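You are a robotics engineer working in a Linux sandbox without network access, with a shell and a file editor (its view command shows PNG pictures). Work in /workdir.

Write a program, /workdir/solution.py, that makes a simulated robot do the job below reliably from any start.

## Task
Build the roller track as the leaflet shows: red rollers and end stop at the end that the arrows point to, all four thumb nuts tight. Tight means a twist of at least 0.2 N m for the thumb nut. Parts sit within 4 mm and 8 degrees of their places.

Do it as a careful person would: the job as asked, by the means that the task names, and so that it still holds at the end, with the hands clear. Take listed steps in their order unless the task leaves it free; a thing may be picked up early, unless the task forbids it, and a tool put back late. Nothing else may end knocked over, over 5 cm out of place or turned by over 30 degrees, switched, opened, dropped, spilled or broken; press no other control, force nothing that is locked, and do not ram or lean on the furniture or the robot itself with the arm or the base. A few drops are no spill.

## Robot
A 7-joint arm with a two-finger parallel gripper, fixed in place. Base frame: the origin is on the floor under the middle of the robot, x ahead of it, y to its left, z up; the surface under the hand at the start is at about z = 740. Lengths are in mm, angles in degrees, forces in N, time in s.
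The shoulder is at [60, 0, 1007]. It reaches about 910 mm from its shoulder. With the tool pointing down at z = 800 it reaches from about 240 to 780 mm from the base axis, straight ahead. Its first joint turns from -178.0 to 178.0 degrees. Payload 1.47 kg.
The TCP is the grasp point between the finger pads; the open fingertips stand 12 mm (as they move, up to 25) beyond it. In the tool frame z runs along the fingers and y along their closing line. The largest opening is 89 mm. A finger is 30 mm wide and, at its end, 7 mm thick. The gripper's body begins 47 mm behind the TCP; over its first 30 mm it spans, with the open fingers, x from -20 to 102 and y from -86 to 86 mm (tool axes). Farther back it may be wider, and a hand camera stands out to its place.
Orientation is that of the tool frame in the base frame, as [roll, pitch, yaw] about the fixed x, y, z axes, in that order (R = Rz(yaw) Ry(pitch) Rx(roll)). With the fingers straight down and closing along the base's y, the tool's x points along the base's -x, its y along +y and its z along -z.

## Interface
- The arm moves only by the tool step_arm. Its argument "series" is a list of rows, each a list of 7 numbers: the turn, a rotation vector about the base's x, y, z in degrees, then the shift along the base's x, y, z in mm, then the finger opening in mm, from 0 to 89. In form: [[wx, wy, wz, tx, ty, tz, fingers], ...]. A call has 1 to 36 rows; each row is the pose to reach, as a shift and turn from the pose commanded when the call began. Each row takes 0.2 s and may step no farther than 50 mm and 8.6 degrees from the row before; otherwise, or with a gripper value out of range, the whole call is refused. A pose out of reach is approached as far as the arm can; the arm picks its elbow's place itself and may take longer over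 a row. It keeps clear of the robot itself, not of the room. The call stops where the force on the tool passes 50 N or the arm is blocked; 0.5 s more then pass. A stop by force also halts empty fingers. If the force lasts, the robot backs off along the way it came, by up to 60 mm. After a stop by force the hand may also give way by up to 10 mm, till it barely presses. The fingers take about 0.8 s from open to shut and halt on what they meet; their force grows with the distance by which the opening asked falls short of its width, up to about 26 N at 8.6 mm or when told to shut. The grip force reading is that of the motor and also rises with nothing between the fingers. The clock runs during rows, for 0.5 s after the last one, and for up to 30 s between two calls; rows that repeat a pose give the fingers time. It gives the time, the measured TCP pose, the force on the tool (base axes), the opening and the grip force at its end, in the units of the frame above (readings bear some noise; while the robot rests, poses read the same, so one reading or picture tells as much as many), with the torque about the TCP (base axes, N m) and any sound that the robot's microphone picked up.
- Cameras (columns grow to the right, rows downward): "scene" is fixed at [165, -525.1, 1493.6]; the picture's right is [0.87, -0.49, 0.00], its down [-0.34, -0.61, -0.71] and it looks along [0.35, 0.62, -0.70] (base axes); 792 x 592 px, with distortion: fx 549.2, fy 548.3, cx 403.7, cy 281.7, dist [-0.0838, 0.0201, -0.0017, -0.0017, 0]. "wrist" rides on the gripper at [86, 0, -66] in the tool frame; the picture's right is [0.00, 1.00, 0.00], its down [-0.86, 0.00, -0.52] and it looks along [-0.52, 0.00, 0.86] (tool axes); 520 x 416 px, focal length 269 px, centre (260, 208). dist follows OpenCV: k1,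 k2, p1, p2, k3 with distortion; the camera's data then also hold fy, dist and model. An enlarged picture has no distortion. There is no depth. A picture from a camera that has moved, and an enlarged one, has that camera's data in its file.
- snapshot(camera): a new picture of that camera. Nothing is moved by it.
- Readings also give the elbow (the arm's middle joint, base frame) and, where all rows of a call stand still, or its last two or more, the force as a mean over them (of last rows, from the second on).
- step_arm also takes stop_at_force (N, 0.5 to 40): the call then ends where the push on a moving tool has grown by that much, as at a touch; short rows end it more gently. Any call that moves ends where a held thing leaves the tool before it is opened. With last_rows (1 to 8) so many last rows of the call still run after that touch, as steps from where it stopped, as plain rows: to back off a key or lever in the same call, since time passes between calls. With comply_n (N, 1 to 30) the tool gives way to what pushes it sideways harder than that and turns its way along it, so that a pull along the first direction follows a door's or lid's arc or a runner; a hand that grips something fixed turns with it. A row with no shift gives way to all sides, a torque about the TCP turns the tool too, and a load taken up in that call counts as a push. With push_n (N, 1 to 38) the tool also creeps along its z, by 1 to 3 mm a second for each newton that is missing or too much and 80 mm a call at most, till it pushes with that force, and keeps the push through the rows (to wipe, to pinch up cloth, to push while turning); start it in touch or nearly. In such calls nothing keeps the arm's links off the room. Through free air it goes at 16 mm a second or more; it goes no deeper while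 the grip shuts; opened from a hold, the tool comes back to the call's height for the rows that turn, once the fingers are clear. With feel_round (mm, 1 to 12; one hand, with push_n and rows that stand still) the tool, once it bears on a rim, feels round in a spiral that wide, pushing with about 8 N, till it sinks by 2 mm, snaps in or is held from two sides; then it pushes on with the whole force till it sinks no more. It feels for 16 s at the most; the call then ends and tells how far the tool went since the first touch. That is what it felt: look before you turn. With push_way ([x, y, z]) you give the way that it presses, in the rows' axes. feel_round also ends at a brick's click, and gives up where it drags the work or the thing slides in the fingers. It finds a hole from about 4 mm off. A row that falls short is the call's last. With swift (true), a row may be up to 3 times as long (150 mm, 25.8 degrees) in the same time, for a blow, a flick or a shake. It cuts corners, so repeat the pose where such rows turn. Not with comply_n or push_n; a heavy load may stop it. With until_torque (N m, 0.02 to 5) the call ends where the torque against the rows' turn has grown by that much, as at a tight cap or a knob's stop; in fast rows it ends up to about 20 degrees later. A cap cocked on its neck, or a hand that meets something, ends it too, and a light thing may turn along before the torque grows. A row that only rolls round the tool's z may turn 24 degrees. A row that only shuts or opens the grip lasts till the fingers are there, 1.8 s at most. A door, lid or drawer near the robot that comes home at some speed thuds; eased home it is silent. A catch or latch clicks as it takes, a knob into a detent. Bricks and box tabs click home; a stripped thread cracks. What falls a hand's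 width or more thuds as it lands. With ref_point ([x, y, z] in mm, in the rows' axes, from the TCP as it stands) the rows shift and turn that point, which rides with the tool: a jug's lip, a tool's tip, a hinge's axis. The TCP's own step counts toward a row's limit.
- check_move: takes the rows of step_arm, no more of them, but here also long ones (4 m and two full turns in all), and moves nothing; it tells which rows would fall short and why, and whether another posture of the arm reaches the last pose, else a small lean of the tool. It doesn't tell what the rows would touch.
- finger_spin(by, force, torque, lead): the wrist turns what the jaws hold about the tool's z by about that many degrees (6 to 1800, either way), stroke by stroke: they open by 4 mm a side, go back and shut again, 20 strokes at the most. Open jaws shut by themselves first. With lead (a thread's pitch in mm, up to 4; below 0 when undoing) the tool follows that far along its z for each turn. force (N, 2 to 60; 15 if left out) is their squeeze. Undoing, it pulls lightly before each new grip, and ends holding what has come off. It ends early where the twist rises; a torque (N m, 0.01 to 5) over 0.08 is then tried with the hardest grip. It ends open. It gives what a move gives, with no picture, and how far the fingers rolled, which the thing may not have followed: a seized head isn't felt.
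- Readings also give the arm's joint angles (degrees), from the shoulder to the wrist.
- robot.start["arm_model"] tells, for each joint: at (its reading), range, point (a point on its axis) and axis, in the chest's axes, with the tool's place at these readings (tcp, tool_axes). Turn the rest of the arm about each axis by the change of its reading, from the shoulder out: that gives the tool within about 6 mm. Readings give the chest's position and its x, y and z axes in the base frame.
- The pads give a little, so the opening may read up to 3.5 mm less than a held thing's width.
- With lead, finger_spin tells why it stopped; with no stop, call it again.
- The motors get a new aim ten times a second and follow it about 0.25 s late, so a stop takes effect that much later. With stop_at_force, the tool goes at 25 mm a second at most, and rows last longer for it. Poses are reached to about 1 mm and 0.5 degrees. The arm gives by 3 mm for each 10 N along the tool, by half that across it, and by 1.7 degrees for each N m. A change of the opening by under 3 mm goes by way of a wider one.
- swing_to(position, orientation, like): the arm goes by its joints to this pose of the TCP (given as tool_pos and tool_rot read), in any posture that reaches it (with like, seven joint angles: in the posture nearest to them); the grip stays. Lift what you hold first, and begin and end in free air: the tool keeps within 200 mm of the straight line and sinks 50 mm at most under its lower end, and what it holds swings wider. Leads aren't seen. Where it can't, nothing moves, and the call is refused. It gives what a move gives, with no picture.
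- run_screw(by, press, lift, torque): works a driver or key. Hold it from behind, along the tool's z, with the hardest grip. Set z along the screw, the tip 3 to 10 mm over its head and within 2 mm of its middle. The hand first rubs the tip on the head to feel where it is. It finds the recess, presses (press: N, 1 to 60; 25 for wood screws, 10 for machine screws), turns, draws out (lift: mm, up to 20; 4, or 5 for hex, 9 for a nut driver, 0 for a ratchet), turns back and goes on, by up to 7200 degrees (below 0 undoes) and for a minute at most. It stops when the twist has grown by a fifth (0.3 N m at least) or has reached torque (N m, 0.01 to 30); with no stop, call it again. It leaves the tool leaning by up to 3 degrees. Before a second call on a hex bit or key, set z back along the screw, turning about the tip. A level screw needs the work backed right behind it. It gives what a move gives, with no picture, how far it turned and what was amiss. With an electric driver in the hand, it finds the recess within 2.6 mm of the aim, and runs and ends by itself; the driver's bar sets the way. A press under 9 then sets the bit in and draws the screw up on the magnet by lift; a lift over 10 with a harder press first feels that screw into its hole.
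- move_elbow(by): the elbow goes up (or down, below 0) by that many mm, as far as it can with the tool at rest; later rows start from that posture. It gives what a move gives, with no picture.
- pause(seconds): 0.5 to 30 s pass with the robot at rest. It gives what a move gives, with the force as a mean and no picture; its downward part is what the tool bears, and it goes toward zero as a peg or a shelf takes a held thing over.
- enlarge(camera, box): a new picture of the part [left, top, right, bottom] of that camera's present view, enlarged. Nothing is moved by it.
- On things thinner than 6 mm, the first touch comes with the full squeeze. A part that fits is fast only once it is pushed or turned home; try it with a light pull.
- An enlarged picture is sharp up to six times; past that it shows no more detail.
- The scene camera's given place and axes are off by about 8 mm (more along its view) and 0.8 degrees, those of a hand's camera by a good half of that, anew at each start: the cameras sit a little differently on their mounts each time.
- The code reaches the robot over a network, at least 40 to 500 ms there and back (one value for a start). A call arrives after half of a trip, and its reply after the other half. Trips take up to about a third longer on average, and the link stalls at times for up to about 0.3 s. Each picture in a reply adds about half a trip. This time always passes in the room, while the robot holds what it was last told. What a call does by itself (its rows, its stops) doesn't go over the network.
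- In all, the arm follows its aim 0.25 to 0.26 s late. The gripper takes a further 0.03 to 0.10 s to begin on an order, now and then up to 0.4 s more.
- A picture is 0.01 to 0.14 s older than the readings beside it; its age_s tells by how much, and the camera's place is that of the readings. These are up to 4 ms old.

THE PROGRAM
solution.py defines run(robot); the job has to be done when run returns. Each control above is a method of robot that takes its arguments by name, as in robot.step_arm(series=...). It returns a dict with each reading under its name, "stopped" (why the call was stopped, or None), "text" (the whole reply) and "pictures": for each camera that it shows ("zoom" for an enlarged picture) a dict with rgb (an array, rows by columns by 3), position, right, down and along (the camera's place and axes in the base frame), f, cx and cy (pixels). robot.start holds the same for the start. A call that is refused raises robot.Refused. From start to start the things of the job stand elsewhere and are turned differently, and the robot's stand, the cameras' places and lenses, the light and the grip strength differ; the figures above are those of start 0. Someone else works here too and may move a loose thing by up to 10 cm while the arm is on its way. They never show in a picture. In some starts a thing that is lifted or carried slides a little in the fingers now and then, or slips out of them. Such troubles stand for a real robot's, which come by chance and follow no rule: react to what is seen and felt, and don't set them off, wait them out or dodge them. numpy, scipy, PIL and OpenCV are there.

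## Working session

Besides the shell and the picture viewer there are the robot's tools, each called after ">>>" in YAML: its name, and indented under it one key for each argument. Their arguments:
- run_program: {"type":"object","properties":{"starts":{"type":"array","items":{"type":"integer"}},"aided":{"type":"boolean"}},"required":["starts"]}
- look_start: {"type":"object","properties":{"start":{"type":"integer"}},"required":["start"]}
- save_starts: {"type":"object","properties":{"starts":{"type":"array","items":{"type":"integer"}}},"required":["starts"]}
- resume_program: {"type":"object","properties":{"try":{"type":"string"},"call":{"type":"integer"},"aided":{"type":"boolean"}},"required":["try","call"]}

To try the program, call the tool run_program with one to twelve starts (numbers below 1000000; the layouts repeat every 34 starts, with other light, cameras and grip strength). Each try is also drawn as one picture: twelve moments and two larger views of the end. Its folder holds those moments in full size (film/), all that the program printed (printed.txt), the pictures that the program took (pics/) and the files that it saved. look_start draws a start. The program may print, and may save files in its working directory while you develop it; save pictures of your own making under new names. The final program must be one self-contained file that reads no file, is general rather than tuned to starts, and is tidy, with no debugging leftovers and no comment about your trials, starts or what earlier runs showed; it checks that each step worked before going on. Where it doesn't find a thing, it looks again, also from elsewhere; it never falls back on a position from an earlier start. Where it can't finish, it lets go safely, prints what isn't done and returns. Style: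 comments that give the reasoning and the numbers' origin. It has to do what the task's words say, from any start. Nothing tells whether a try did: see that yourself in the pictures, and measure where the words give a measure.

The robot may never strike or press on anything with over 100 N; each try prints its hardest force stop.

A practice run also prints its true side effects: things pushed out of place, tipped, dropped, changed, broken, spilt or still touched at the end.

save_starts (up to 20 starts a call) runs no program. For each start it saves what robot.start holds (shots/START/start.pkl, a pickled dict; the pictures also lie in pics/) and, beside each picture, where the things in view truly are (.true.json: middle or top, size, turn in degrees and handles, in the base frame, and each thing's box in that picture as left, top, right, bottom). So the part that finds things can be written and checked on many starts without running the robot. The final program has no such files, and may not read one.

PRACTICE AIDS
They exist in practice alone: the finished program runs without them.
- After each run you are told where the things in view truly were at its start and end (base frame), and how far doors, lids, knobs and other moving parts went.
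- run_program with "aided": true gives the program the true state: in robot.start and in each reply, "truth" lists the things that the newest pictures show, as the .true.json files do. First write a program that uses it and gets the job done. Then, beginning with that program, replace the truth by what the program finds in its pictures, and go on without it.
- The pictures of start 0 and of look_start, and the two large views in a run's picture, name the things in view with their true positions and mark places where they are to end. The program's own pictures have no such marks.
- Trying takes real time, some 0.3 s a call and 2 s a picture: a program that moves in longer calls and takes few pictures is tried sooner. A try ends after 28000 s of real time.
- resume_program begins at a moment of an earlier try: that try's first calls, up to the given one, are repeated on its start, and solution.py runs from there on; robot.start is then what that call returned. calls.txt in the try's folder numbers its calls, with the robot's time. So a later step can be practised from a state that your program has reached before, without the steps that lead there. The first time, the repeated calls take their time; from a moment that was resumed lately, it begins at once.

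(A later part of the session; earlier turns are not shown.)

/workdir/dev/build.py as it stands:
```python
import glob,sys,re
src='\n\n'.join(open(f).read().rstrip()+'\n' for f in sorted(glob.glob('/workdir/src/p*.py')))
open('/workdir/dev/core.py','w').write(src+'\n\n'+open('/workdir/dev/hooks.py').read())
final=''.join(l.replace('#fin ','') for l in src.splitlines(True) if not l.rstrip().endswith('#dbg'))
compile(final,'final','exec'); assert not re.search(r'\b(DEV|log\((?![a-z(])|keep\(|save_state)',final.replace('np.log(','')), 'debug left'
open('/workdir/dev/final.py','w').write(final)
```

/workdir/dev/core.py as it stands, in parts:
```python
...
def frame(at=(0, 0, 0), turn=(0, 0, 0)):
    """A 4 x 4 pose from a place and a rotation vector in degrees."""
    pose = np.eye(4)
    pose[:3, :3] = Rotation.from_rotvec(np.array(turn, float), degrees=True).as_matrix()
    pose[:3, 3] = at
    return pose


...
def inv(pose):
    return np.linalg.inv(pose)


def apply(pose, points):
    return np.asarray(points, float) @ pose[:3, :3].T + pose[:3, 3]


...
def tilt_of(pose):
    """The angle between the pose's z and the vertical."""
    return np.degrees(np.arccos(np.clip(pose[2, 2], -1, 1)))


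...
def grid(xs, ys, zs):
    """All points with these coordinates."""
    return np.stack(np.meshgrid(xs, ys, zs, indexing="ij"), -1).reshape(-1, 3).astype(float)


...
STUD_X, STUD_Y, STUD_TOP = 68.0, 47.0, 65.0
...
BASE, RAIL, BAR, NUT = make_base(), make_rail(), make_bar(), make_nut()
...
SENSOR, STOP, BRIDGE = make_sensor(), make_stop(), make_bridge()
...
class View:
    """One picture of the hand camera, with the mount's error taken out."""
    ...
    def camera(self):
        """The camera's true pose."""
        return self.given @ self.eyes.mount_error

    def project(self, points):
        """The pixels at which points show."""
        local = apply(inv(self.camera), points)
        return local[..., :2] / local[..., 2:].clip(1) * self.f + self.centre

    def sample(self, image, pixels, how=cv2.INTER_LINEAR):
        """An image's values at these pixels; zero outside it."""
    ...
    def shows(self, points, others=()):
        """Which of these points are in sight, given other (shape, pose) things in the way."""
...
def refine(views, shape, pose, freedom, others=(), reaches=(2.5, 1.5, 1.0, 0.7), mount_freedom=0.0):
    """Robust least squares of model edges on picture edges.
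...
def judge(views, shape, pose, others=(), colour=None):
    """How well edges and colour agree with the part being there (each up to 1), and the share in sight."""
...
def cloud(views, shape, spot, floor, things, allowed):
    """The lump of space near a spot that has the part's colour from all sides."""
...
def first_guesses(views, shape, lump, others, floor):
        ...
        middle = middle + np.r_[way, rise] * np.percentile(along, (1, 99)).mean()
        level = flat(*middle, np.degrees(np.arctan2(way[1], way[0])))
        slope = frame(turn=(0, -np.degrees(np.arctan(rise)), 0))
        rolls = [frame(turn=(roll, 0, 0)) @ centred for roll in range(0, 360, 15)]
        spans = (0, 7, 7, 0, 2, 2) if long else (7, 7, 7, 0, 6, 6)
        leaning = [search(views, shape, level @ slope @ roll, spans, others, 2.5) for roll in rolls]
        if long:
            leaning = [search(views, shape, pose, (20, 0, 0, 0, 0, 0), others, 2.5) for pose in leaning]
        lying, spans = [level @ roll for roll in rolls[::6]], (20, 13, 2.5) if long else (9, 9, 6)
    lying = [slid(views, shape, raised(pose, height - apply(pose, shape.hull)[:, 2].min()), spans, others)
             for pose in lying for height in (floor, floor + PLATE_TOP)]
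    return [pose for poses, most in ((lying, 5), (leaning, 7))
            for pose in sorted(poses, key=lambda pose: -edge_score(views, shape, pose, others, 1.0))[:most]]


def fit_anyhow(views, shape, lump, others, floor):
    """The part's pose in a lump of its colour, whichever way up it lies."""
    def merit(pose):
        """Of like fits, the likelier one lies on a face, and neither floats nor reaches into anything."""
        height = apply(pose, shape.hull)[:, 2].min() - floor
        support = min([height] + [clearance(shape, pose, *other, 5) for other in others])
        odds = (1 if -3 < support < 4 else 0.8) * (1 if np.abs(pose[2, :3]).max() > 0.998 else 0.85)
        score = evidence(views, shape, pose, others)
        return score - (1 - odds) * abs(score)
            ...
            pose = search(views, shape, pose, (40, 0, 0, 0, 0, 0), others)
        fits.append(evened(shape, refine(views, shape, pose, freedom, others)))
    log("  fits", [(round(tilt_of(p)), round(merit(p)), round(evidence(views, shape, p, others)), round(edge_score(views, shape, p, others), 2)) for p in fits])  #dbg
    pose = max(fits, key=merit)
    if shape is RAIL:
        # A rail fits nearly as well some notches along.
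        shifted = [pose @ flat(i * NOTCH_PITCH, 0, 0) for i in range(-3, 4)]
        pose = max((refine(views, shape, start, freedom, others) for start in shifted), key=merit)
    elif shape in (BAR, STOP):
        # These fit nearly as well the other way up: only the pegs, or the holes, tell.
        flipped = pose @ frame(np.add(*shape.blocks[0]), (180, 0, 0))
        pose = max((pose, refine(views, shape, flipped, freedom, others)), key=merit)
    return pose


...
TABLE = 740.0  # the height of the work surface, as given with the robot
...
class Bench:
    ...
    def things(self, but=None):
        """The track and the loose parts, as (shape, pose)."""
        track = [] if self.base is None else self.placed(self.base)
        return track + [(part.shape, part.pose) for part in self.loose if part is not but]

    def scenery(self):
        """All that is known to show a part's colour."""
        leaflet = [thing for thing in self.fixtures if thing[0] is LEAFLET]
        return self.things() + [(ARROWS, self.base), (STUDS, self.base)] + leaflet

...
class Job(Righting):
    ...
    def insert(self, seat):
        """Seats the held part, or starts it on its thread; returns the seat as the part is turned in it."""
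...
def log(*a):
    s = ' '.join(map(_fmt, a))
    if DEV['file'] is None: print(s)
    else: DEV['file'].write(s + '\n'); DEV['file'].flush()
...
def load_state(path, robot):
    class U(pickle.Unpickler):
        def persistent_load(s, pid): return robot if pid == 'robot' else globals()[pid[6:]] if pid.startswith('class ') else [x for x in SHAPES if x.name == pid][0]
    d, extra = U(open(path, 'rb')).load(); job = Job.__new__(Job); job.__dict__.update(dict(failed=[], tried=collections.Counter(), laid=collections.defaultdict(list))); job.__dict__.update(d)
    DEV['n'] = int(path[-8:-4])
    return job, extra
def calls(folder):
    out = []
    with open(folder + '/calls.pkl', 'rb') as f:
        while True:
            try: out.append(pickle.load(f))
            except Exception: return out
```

View /tmp/z.png

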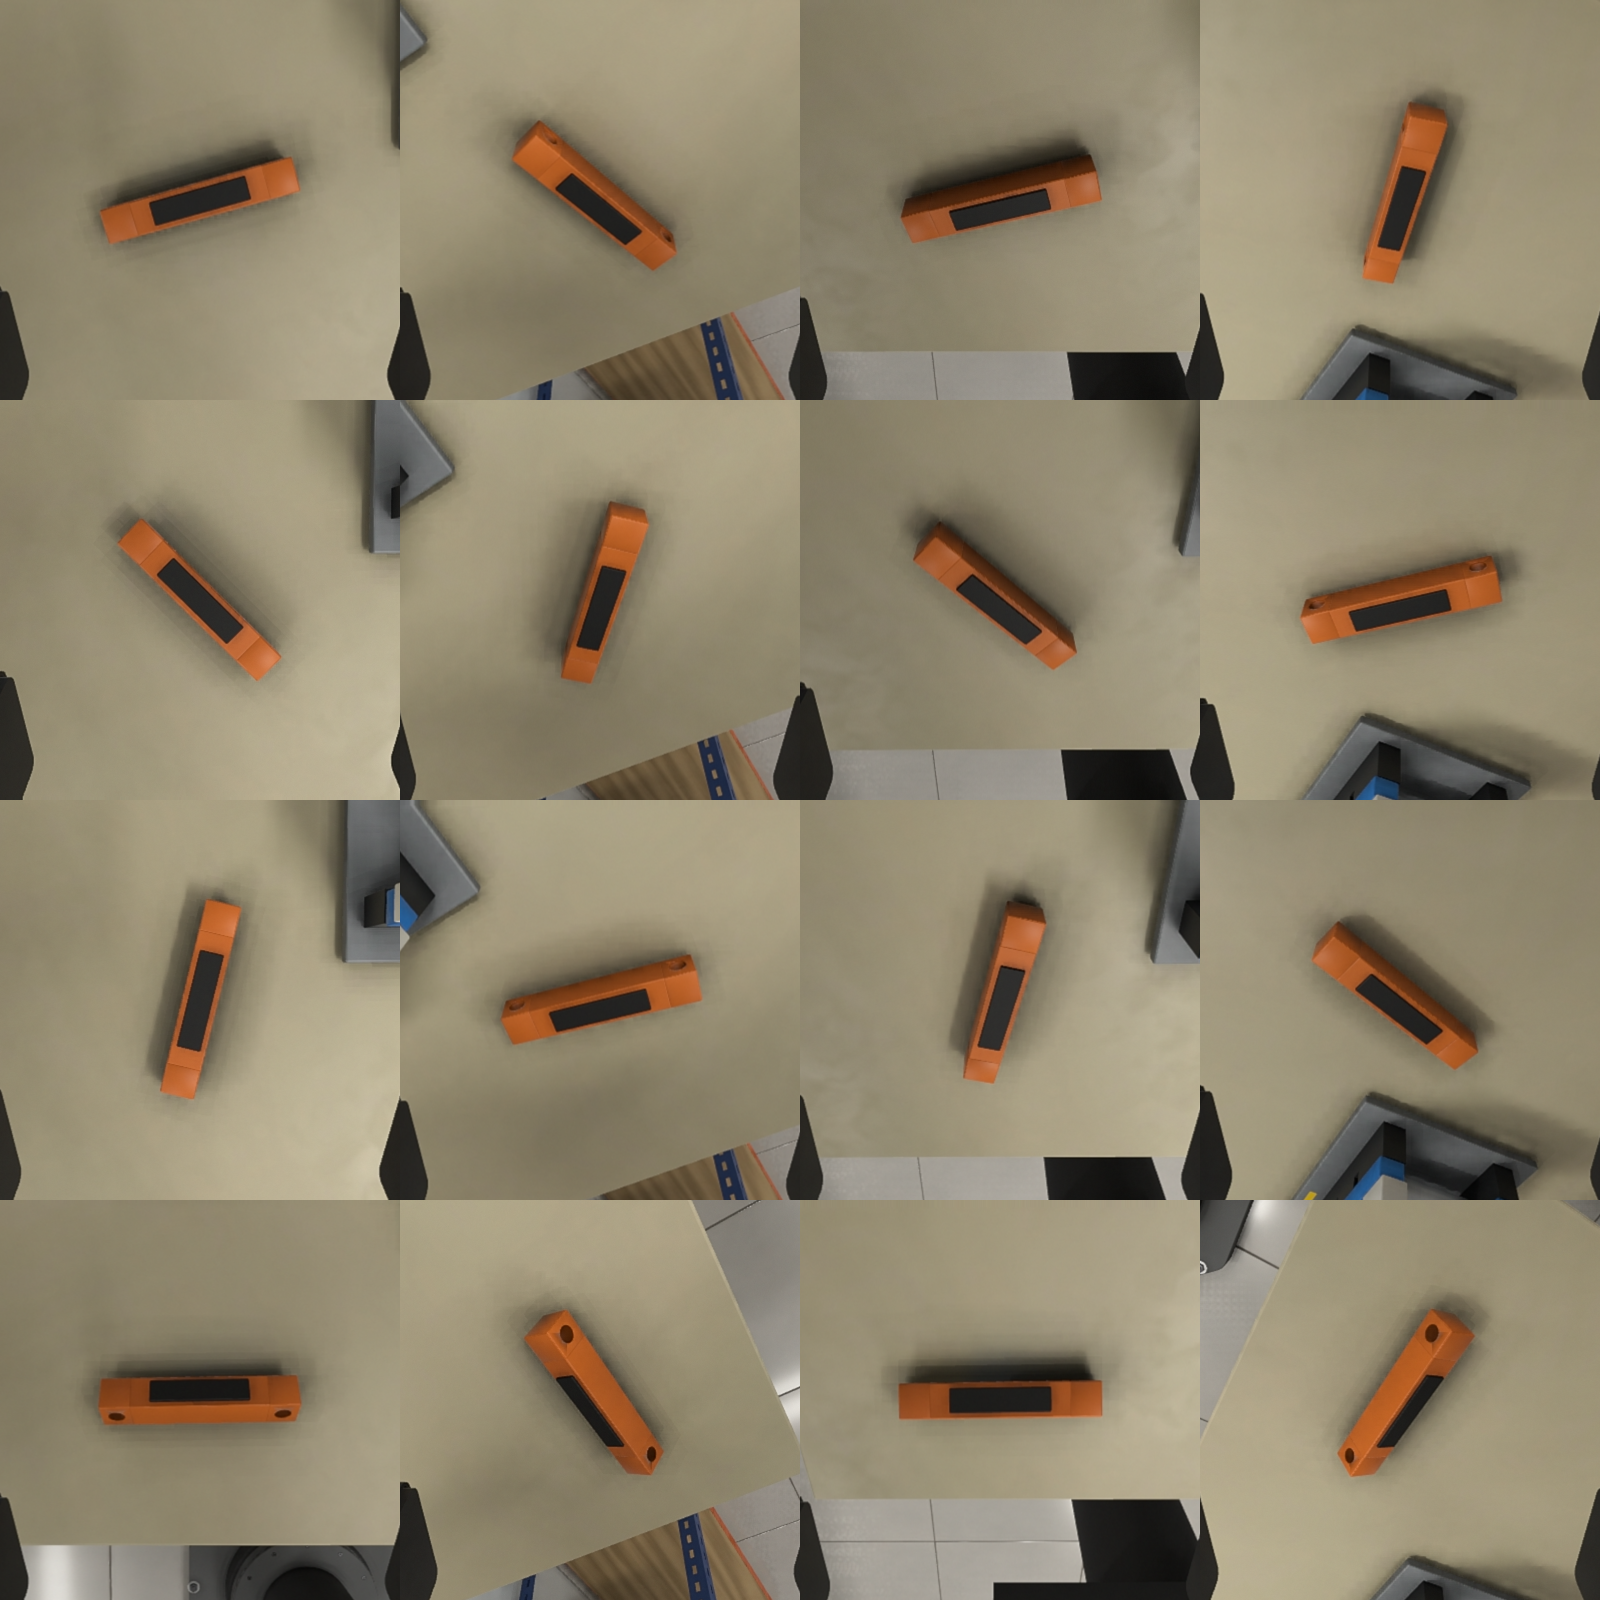

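```bash
cd /workdir && cat > /tmp/st2.py <<'E'
import sys; sys.path.insert(0,'/workdir/dev')
from core import *
import glob,pickle
run='037_start252'
c=calls('/workdir/runs/'+run)
def hc(views,pose,others):
    out=[]
    for view in views:
        eye=apply(inv(pose),view.camera[:3,3]); facing=-eye[2]/np.linalg.norm(eye)
        for side in (-1,1):
            spots=[apply(pose,grid(side*x+np.arange(-3,4),(-2,0,2),[0])) for x in (STUD_Y,STUD_Y-12)]
            if facing>0.15 and view.shows(np.vstack(spots),others).all():
                a,b=[view.sample(view.rgb,view.project(s)).mean(1)+8 for s in spots]
                out.append((round(facing,2),round(float(np.log(b.mean()/a.mean())),2),round(float(np.abs(np.log(b/a)).mean()),2)))
    return out
for n,idx,pose in pickle.load(open('/tmp/stops.pkl','rb')):
    job,extra=load_state('/workdir/runs/%s/state_x%04d.pkl'%(run,n),None)
    views=[View(c[i][2]['pictures']['zoom'],88.7,job.eyes) for i in idx]
    fl=pose@frame(np.add(*STOP.blocks[0]),(180,0,0))
    print(n,round(tilt_of(pose)),'fit ',hc(views,pose,job.things()))
    print('       flip',hc(views,fl,job.things()))
E
python3 /tmp/st2.py | sed 's/np.float64//g; s/[()]//g' | cut -c1-200; sed -n 200,345p src/p3*.py
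```

```text
514 1 fit  []
       flip [1.0, -0.8, 0.88, 1.0, -0.02, 0.02, 0.84, -0.8, 0.82, 0.84, -0.01, 0.01, 0.86, -0.51, 0.86, 0.86, 0.0, 0.0, 0.81, -0.98, 1.03, 0.81, -0.01, 0.01]
544 180 fit  [1.0, 1.47, 1.48, 1.0, 1.69, 1.7, 0.84, 0.98, 1.0, 0.84, 0.9, 0.95, 0.83, 1.76, 1.77, 0.83, 1.64, 1.66, 0.84, 1.05, 1.08, 0.84, 1.42, 1.44]
       flip []
580 90 fit  [0.5, 0.02, 0.04, 0.5, -0.02, 0.02]
       flip [0.35, -0.01, 0.1, 0.35, 0.2, 0.24]
607 180 fit  [1.0, 2.02, 2.04, 1.0, 1.55, 1.55, 0.82, 0.6, 0.61, 0.82, 0.94, 0.96, 0.81, 2.18, 2.2, 0.81, 1.5, 1.51, 0.81, 1.12, 1.15, 0.81, 1.3, 1.34]
       flip []
634 180 fit  [1.0, 1.43, 1.45, 1.0, 1.54, 1.55, 0.8, 0.92, 0.92, 0.8, 1.09, 1.1, 0.84, 1.64, 1.65, 0.84, 1.48, 1.5, 0.85, 0.98, 1.01, 0.85, 1.35, 1.4]
       flip []
661 179 fit  [1.0, 2.14, 2.16, 1.0, 1.51, 1.52, 0.83, 0.87, 0.89, 0.83, 1.07, 1.07, 0.83, 1.95, 1.97, 0.83, 1.59, 1.6, 0.83, 1.05, 1.13, 0.83, 1.06, 1.14]
       flip []
690 179 fit  [1.0, 2.13, 2.15, 1.0, 1.48, 1.49, 0.83, 0.87, 0.88, 0.83, 1.1, 1.11, 0.82, 1.92, 1.94, 0.82, 1.56, 1.56, 0.85, 1.14, 1.22, 0.85, 1.21, 1.29]
       flip []
726 90 fit  [0.36, -0.03, 0.04, 0.36, 0.0, 0.03]
       flip [0.49, 0.05, 0.19, 0.49, 0.01, 0.12]
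754 179 fit  [1.0, 1.62, 1.65, 1.0, 1.52, 1.53, 0.82, 0.72, 0.73, 0.82, 0.85, 0.87, 0.8, 1.77, 1.78, 0.8, 1.6, 1.6, 0.82, 1.05, 1.1, 0.82, 1.24, 1.29]
       flip []
782 180 fit  [1.0, 2.08, 2.1, 1.0, 1.5, 1.51, 0.83, 1.03, 1.06, 0.83, 1.0, 1.01, 0.83, 1.91, 1.96, 0.83, 1.61, 1.63, 0.83, 1.06, 1.18, 0.83, 0.95, 1.02]
       flip []
809 90 fit  [0.37, -0.01, 0.04, 0.37, -0.01, 0.03]
       flip [0.49, 0.12, 0.15, 0.49, 0.1, 0.16]
836 179 fit  [1.0, 1.45, 1.47, 1.0, 1.93, 1.94, 0.81, 0.85, 0.85, 0.81, 0.89, 0.92, 0.81, 1.65, 1.65, 0.81, 1.58, 1.62, 0.82, 1.04, 1.07, 0.82, 1.34, 1.39]
       flip []
870 179 fit  [1.0, 2.1, 2.13, 1.0, 1.48, 1.5, 0.83, 0.9, 0.91, 0.83, 1.07, 1.07, 0.84, 1.97, 2.01, 0.84, 1.5, 1.51, 0.83, 1.17, 1.21, 0.83, 1.35, 1.4]
       flip []
897 125 fit  [0.51, 0.81, 0.82, 0.51, 0.8, 0.81, 0.7, 0.84, 0.85, 0.7, 1.05, 1.06, 0.7, 0.92, 0.93, 0.7, 0.89, 0.89]
       flip []
930 0 fit  []
       flip [1.0, -0.03, 0.03, 1.0, -0.0, 0.01, 0.82, -0.03, 0.03, 0.82, -0.01, 0.02, 0.81, -0.03, 0.04, 0.81, 0.01, 0.03, 0.82, 0.0, 0.01, 0.82, -0.0, 0.02]
        traces += [Trace(view, member, pose, rest, offset) for view in views]
    return [trace for trace in traces if len(trace.points) >= 8]


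def moved(pose, move):
    """The pose shifted and turned by six numbers, about its own axes."""
    return pose @ frame(move[:3], move[3:])


def search(views, shape, pose, spans, others=(), step=1.5):
    """The best pose on a grid of shifts (mm) and turns (degrees) about the part's own axes."""
    traces = traces_of(views, shape, pose, others)
    if not traces:
        return pose
    # A step of turn moves the farthest edge about as far as a step of shift.
    turn_step = np.degrees(1.3 * step / max(np.abs(t.points).max() for t in traces))
    axes = [np.linspace(-span, span, 2 * int(np.ceil(span / size)) + 1)
            for span, size in zip(spans, [step] * 3 + [turn_step] * 3)]
    moves = np.stack(np.meshgrid(*axes), -1).reshape(-1, 6)
    score = np.concatenate([sum(t.agreement(pose, some, 0.5 * step) for t in traces)
                            for some in np.array_split(moves, len(moves) // 2000 + 1)])
    return moved(pose, moves[score.argmax()])


def refine(views, shape, pose, freedom, others=(), reaches=(2.5, 1.5, 1.0, 0.7), mount_freedom=0.0):
    """Robust least squares of model edges on picture edges.

    Freedom is how far each of the part's six moves may be expected to go; mount_freedom the same
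    for the camera on its mount. Reaches are the distances in mm within which edges are sought.
    """
    spread = np.maximum(np.r_[freedom, np.broadcast_to(mount_freedom, 6)], 1e-4)
    total = np.zeros(12)
    eyes = views[0].eyes
    for reach in reaches:
        rows, gaps, widths = [], [], []
        for trace in traces_of(views, shape, pose, others):
            pixels, normals, scale, by_part, by_camera = trace.linear(pose)
            width = max(reach * scale, 2.0)
            offsets, found = trace.view.edge_offsets(pixels, normals, width)
            # An edge is placed to about 0.4 pixels, and the model is true to about 0.2 mm.
            noise = np.hypot(0.4, 0.2 * scale)
            rows.append(np.einsum("ni,nij->nj", normals, np.concatenate([by_part, by_camera], 2))[found] / noise)
            gaps.append(offsets[found] / noise)
            widths.append(np.full(found.sum(), 0.4 * width / noise))
        if not rows:
            break
        rows, gaps, widths = np.vstack(rows), np.concatenate(gaps), np.concatenate(widths)
        step = np.zeros(12)
        for _ in range(5):
            # Neighbouring samples share their errors, so ten count as one.
            weights = 0.1 / (1 + ((gaps - rows @ step) / widths) ** 2) ** 2
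            step = np.linalg.solve(rows.T @ (weights[:, None] * rows) + np.diag(spread ** -2.0),
                                   rows.T @ (weights * gaps) - total / spread ** 2)
        total += step
        pose = moved(pose, step[:6])
        if np.any(mount_freedom):
            eyes.mount_error = moved(eyes.mount_error, step[6:])
    return pose


def edge_score(views, shape, pose, others=(), blur=0.3):
    """Near 1 where all the edges in sight are in the pictures, near 0 where they are not."""
    traces = traces_of(views, shape, pose, others)
    total = sum(t.agreement(pose, np.zeros((1, 6)), blur)[0] for t in traces)
    return float(total / max(1, sum(len(t.points) for t in traces)))


def evidence(views, shape, pose, others):
    """As edge_score, but summed above the 0.3 of a chance fit: of two good fits, the fuller one wins."""
    traces = traces_of(views, shape, pose, others)
    return sum(t.agreement(pose, np.zeros((1, 6)), 0.3)[0] - 0.3 * len(t.points) for t in traces)


def judge(views, shape, pose, others=(), colour=None):
    """How well edges and colour agree with the part being there (each up to 1), and the share in sight."""
    core = apply(pose, shape.core)
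    seen = np.array([view.shows(core, others) for view in views])
    colour = colour or (SHADED[shape.colour] if shape is BRIDGE and tilt_of(pose) > 10 else shape.colour)
    colours = np.array([view.sample(view.coloured(colour), view.project(core)) for view in views])
    coloured = float((colours[seen] > 0).sum() / max(1, seen.sum()))
    return edge_score(views, shape, pose, others), coloured, float(seen.any(0).mean())


def blobs(views, shape, rest, centre, radius, most):
    """Poses, best first, at which the part's outline covers its colour and little else.

    Rest is the part's pose lying at the origin's x and y. The pictures are mapped onto the level of
    the part's middle, where its outline has its true size.
    """
    cell = 3.0
    core = apply(rest, shape.core)
    xs, ys = (np.arange(c - radius, c + radius, cell) for c in centre[:2])
    plane = grid(xs, ys, [core[:, 2].mean()]).reshape(len(xs), len(ys), 3)
    maps = np.array([view.sample(view.coloured(shape.colour), view.project(plane)) for view in views])
    level = maps.sum(0) / np.maximum(np.abs(maps).sum(0), 1)
    corners = apply(rest, shape.hull if shape is not LEAFLET else grid([-210, 210], [0, 60], [0]))[:, :2]
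    low, high = corners.min(0), corners.max(0)
    if shape in ROLLERS:
        low[0], high[0] = -36, 36  # the drum without its axle
    half = int(np.linalg.norm(np.maximum(-low, high) + 14) / cell) + 1
    cells = grid(*[np.arange(-half, half + 1) * cell] * 2, [0])
    if shape is LEAFLET:
        yaws = np.arange(-126, -53, 3)  # it faces the robot, to be read
    elif shape in ROUND:
        yaws = [0]
    else:
        yaws = np.arange(0, 180, 2.5 if high[0] > 100 else 6)
    scores = []
    for yaw in yaws:
        local = apply(flat(0, 0, 0, -yaw), cells)[:, :2]
        outside = np.maximum(low - local, local - high).max(1)
        if len(yaws) == 1:
            outside = np.linalg.norm(local, axis=1) - high[0]
        # The colour counts for the part inside its outline, and against it in a band round that.
        inner, outer = outside < -1.5, (outside > 5) & (outside < 14)
        if shape is LEAFLET:
            outer &= local[:, 1] < 15
        kernel = (inner / inner.sum() - outer / outer.sum()) / 2
        scores.append(cv2.filter2D(level, -1, kernel.reshape(2 * half + 1, -1), borderType=cv2.BORDER_CONSTANT))
    scores = np.array(scores)
    best, which = scores.max(0), scores.argmax(0)
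    poses = []
    while len(poses) < most and best.max() > 0.25:
        i, j = np.unravel_index(best.argmax(), best.shape)
        spot = flat(xs[i], ys[j], 0, yaws[which[i, j]])
        poses.append(spot @ rest)
        near = np.abs(apply(inv(spot), plane)[..., :2])
        best[(near < (0.8 * (high - low)).clip(20)).all(2)] = 0
    return poses


def cloud(views, shape, spot, floor, things, allowed):
    """The lump of space near a spot that has the part's colour from all sides."""
    size = np.linalg.norm(shape.high - shape.low)
    cell, half = (2.0 if shape in ROUND else 3.0), 0.6 * size + 35
    axes = [np.arange(c - half, c + half, cell) for c in spot[:2]] + [np.arange(floor + 1, floor + 110, cell)]
    points = grid(*axes)
    # Black tells nothing against a part: it may be a hole in it, or its rubber pad.
    maps = [view.unexplained(shape.colour, things) for view in views]
    maps = [np.where(view.coloured("dark") > 0, votes.clip(0), votes) for view, votes in zip(views, maps)]
    votes = np.array([view.sample(votes, view.project(points), cv2.INTER_NEAREST) for view, votes in zip(views, maps)])
    likely = np.flatnonzero(((votes > 0).sum(0) >= 2) & allowed(points))
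    votes = votes[:, likely] * [view.shows(points[likely], things) for view in views]
    solid = np.zeros(len(points), bool)
    # One view that sees past a point outweighs two that see the colour, which may lie behind it.
    solid[likely] = (votes > 0).sum(0) - 2.5 * (votes < 0).sum(0) > 1.2
```

```bash
cd /workdir && cat dev/edit.py | head -30; python3 - <<'E'
import re
p='/workdir/src/p3_vision.py'; s=open(p).read()
old='''    elif shape in (BAR, STOP):
        # These fit nearly as well the other way up: only the pegs, or the holes, tell.
        flipped = pose @ frame(np.add(*shape.blocks[0]), (180, 0, 0))
        pose = max((pose, refine(views, shape, flipped, freedom, others)), key=merit)
'''
new='''    elif shape in (BAR, STOP):
        # These fit nearly as well the other way up: only the pegs, or the holes, tell.
        flipped = refine(views, shape, pose @ frame(np.add(*shape.blocks[0]), (180, 0, 0)), freedom, others)
        pose = max((pose, flipped), key=merit if shape is BAR else lambda way: holes_shown(views, way, others))
'''
assert old in s; s=s.replace(old,new)
old='''def fit_anyhow('''
new='''def holes_shown(views, pose, others):
    """Above zero if the end stop's underside, at this pose, shows its holes; below if it shows plain."""
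    total = 0.0
    for view, side in itertools.product(views, (-1, 1)):
        eye = apply(inv(pose), view.camera[:3, 3])
        facing = -eye[2] / np.linalg.norm(eye)
        patches = [apply(pose, grid(side * x + np.arange(-3, 4), (-2, 0, 2), [0])) for x in (STUD_Y, STUD_Y - 12)]
        if facing > 0.15 and view.shows(np.vstack(patches), others).all():
            hole, beside = (view.sample(view.rgb, view.project(patch)).mean(1) + 8 for patch in patches)
            # Along a plain face the brightness differs by up to 4 %; in a hole by 10 % at the least.
            total += facing * (np.abs(np.log(hole / beside)).mean() - 0.07)
    return total


def fit_anyhow('''
s=s.replace(old,new,1)
old="(20, 13, 2.5) if long else (9, 9, 6)"
assert old in s
s=s.replace(old,"(20, 13, 2.5) if long else (24, 9, 6)")
open(p,'w').write(s)
E
python3 dev/build.py; cat > /tmp/st3.py <<'E'
import sys; sys.path.insert(0,'/workdir/dev')
from core import *
import glob,pickle
run='037_start252'
c=calls('/workdir/runs/'+run)
for f in sorted(glob.glob('/workdir/runs/%s/state_x*.pkl'%run)):
    n=int(f[-8:-4])
    job,extra=load_state(f,None)
    shape,spot,k=extra[:3]
    idx=[i for i in range(n+1) if c[i][0]=='enlarge'][-k:]
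    views=[View(c[i][2]['pictures']['zoom'],88.7,job.eyes) for i in idx]
    lump=cloud(views,shape,spot,TABLE,job.scenery(),job.over_table)
    t=time.time()
    pose=fit_anyhow(views,shape,lump,job.things(),TABLE)
    print(n,len(lump),np.ptp(lump,axis=0).round(),round(tilt_of(pose)),pose[:3,3].round(1),np.round(judge(views,shape,pose,job.things()),2),round(holes_shown(views,pose,job.things()),2),round(holes_shown(views,pose@frame(np.add(*STOP.blocks[0]),(180,0,0)),job.things()),2),round(time.time()-t,1))
E
python3 /tmp/st3.py | grep -v "lumps\|fits"
```

```text
import ast,glob
class F:
    def __init__(s,n): s.p=glob.glob('/workdir/src/p%d*.py'%n)[0]; s.t=open(s.p).read()
    def sub(s,a,b):
        assert s.t.count(a)==1,(s.t.count(a),a); s.t=s.t.replace(a,b)
    def before(s,a,comment):
        """comment lines before the (unique) line that starts with a"""
        L=s.t.split('\n'); i=[k for k,l in enumerate(L) if l.lstrip().startswith(a)]
        assert len(i)==1,(len(i),a); i=i[0]; pad=L[i][:len(L[i])-len(L[i].lstrip())]
        L[i:i]=[pad+'# '+c for c in comment.split('\n')]; s.t='\n'.join(L)
    def doc(s,name,text):
        body=ast.parse(s.t).body
        for part in name.split('.'):
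            n=[x for x in body if getattr(x,'name',None)==part][0]; body=n.body
        L=s.t.split('\n'); pad=' '*n.body[0].col_offset
        lines=text.split('\n')
        new=[pad+'"""'+text+'"""'] if len(lines)==1 else [pad+'"""'+lines[0]]+[(pad+l if l else '') for l in lines[1:]]+[pad+'"""']
        if ast.get_docstring(n): L[n.body[0].lineno-1:n.body[0].end_lineno]=new
        else: L[n.lineno:n.lineno]=new+([''] if isinstance(n,ast.ClassDef) else [])
        s.t='\n'.join(L)
    def save(s): ast.parse(s.t); open(s.p,'w').write(s.t)
514 376 [84. 24. 27.] 179 [ 569.9 -326.4  759.8] [0.86 0.7  1.  ] 9.16 0.0 5.4
544 661 [111.  27.  33.] 180 [ 569.9 -326.6  759.4] [0.85 0.7  1.  ] 9.27 0.0 4.8
580 1174 [ 48. 111.  33.] 89 [472.8 197.4 751.6] [0.8  0.52 1.  ] 0.07 -0.04 4.4
607 1829 [90. 87. 33.] 180 [469.6 207.9 759.8] [0.86 0.87 1.  ] 9.43 0.0 5.2
634 1890 [111.  42.  33.] 180 [475.  248.8 759.9] [0.85 0.92 1.  ] 8.81 0.0 5.2
661 1923 [ 45. 108.  33.] 179 [486.7 197.5 759.5] [0.85 0.88 1.  ] 9.68 0.0 4.9
690 1977 [ 36. 108.  33.] 179 [482.7 197.5 759.7] [0.83 0.91 1.  ] 9.82 0.0 5.2
726 1296 [90. 87. 36.] 90 [477.1 189.6 751.8] [0.82 0.72 1.  ] 0.08 -0.03 5.4
754 1530 [ 24. 111.  33.] 179 [ 425.8 -260.9  759.9] [0.83 0.9  1.  ] 8.65 0.0 4.9
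782 1843 [90. 93. 33.] 180 [480.2 199.5 759.5] [0.86 0.87 1.  ] 9.65 0.0 4.5
809 1359 [114.  39.  36.] 90 [487.1 157.  751.6] [0.83 0.69 1.  ] 0.08 -0.03 5.1
836 1882 [111.  45.  33.] 179 [468.6 217.8 759.7] [0.82 0.87 1.  ] 9.01 0.0 5.2
870 1966 [ 45. 108.  33.] 179 [549.4 202.5 759.7] [0.83 0.87 1.  ] 9.9 0.0 5.5
897 1820 [ 27. 111.  36.] 125 [417.8 209.9 759.3] [0.85 0.64 1.  ] 3.17 0.0 5.3
930 1966 [90. 90. 30.] 0 [474.6 197.7 739.6] [0.85 0.99 1.  ] 0.0 -0.31 5.2
```

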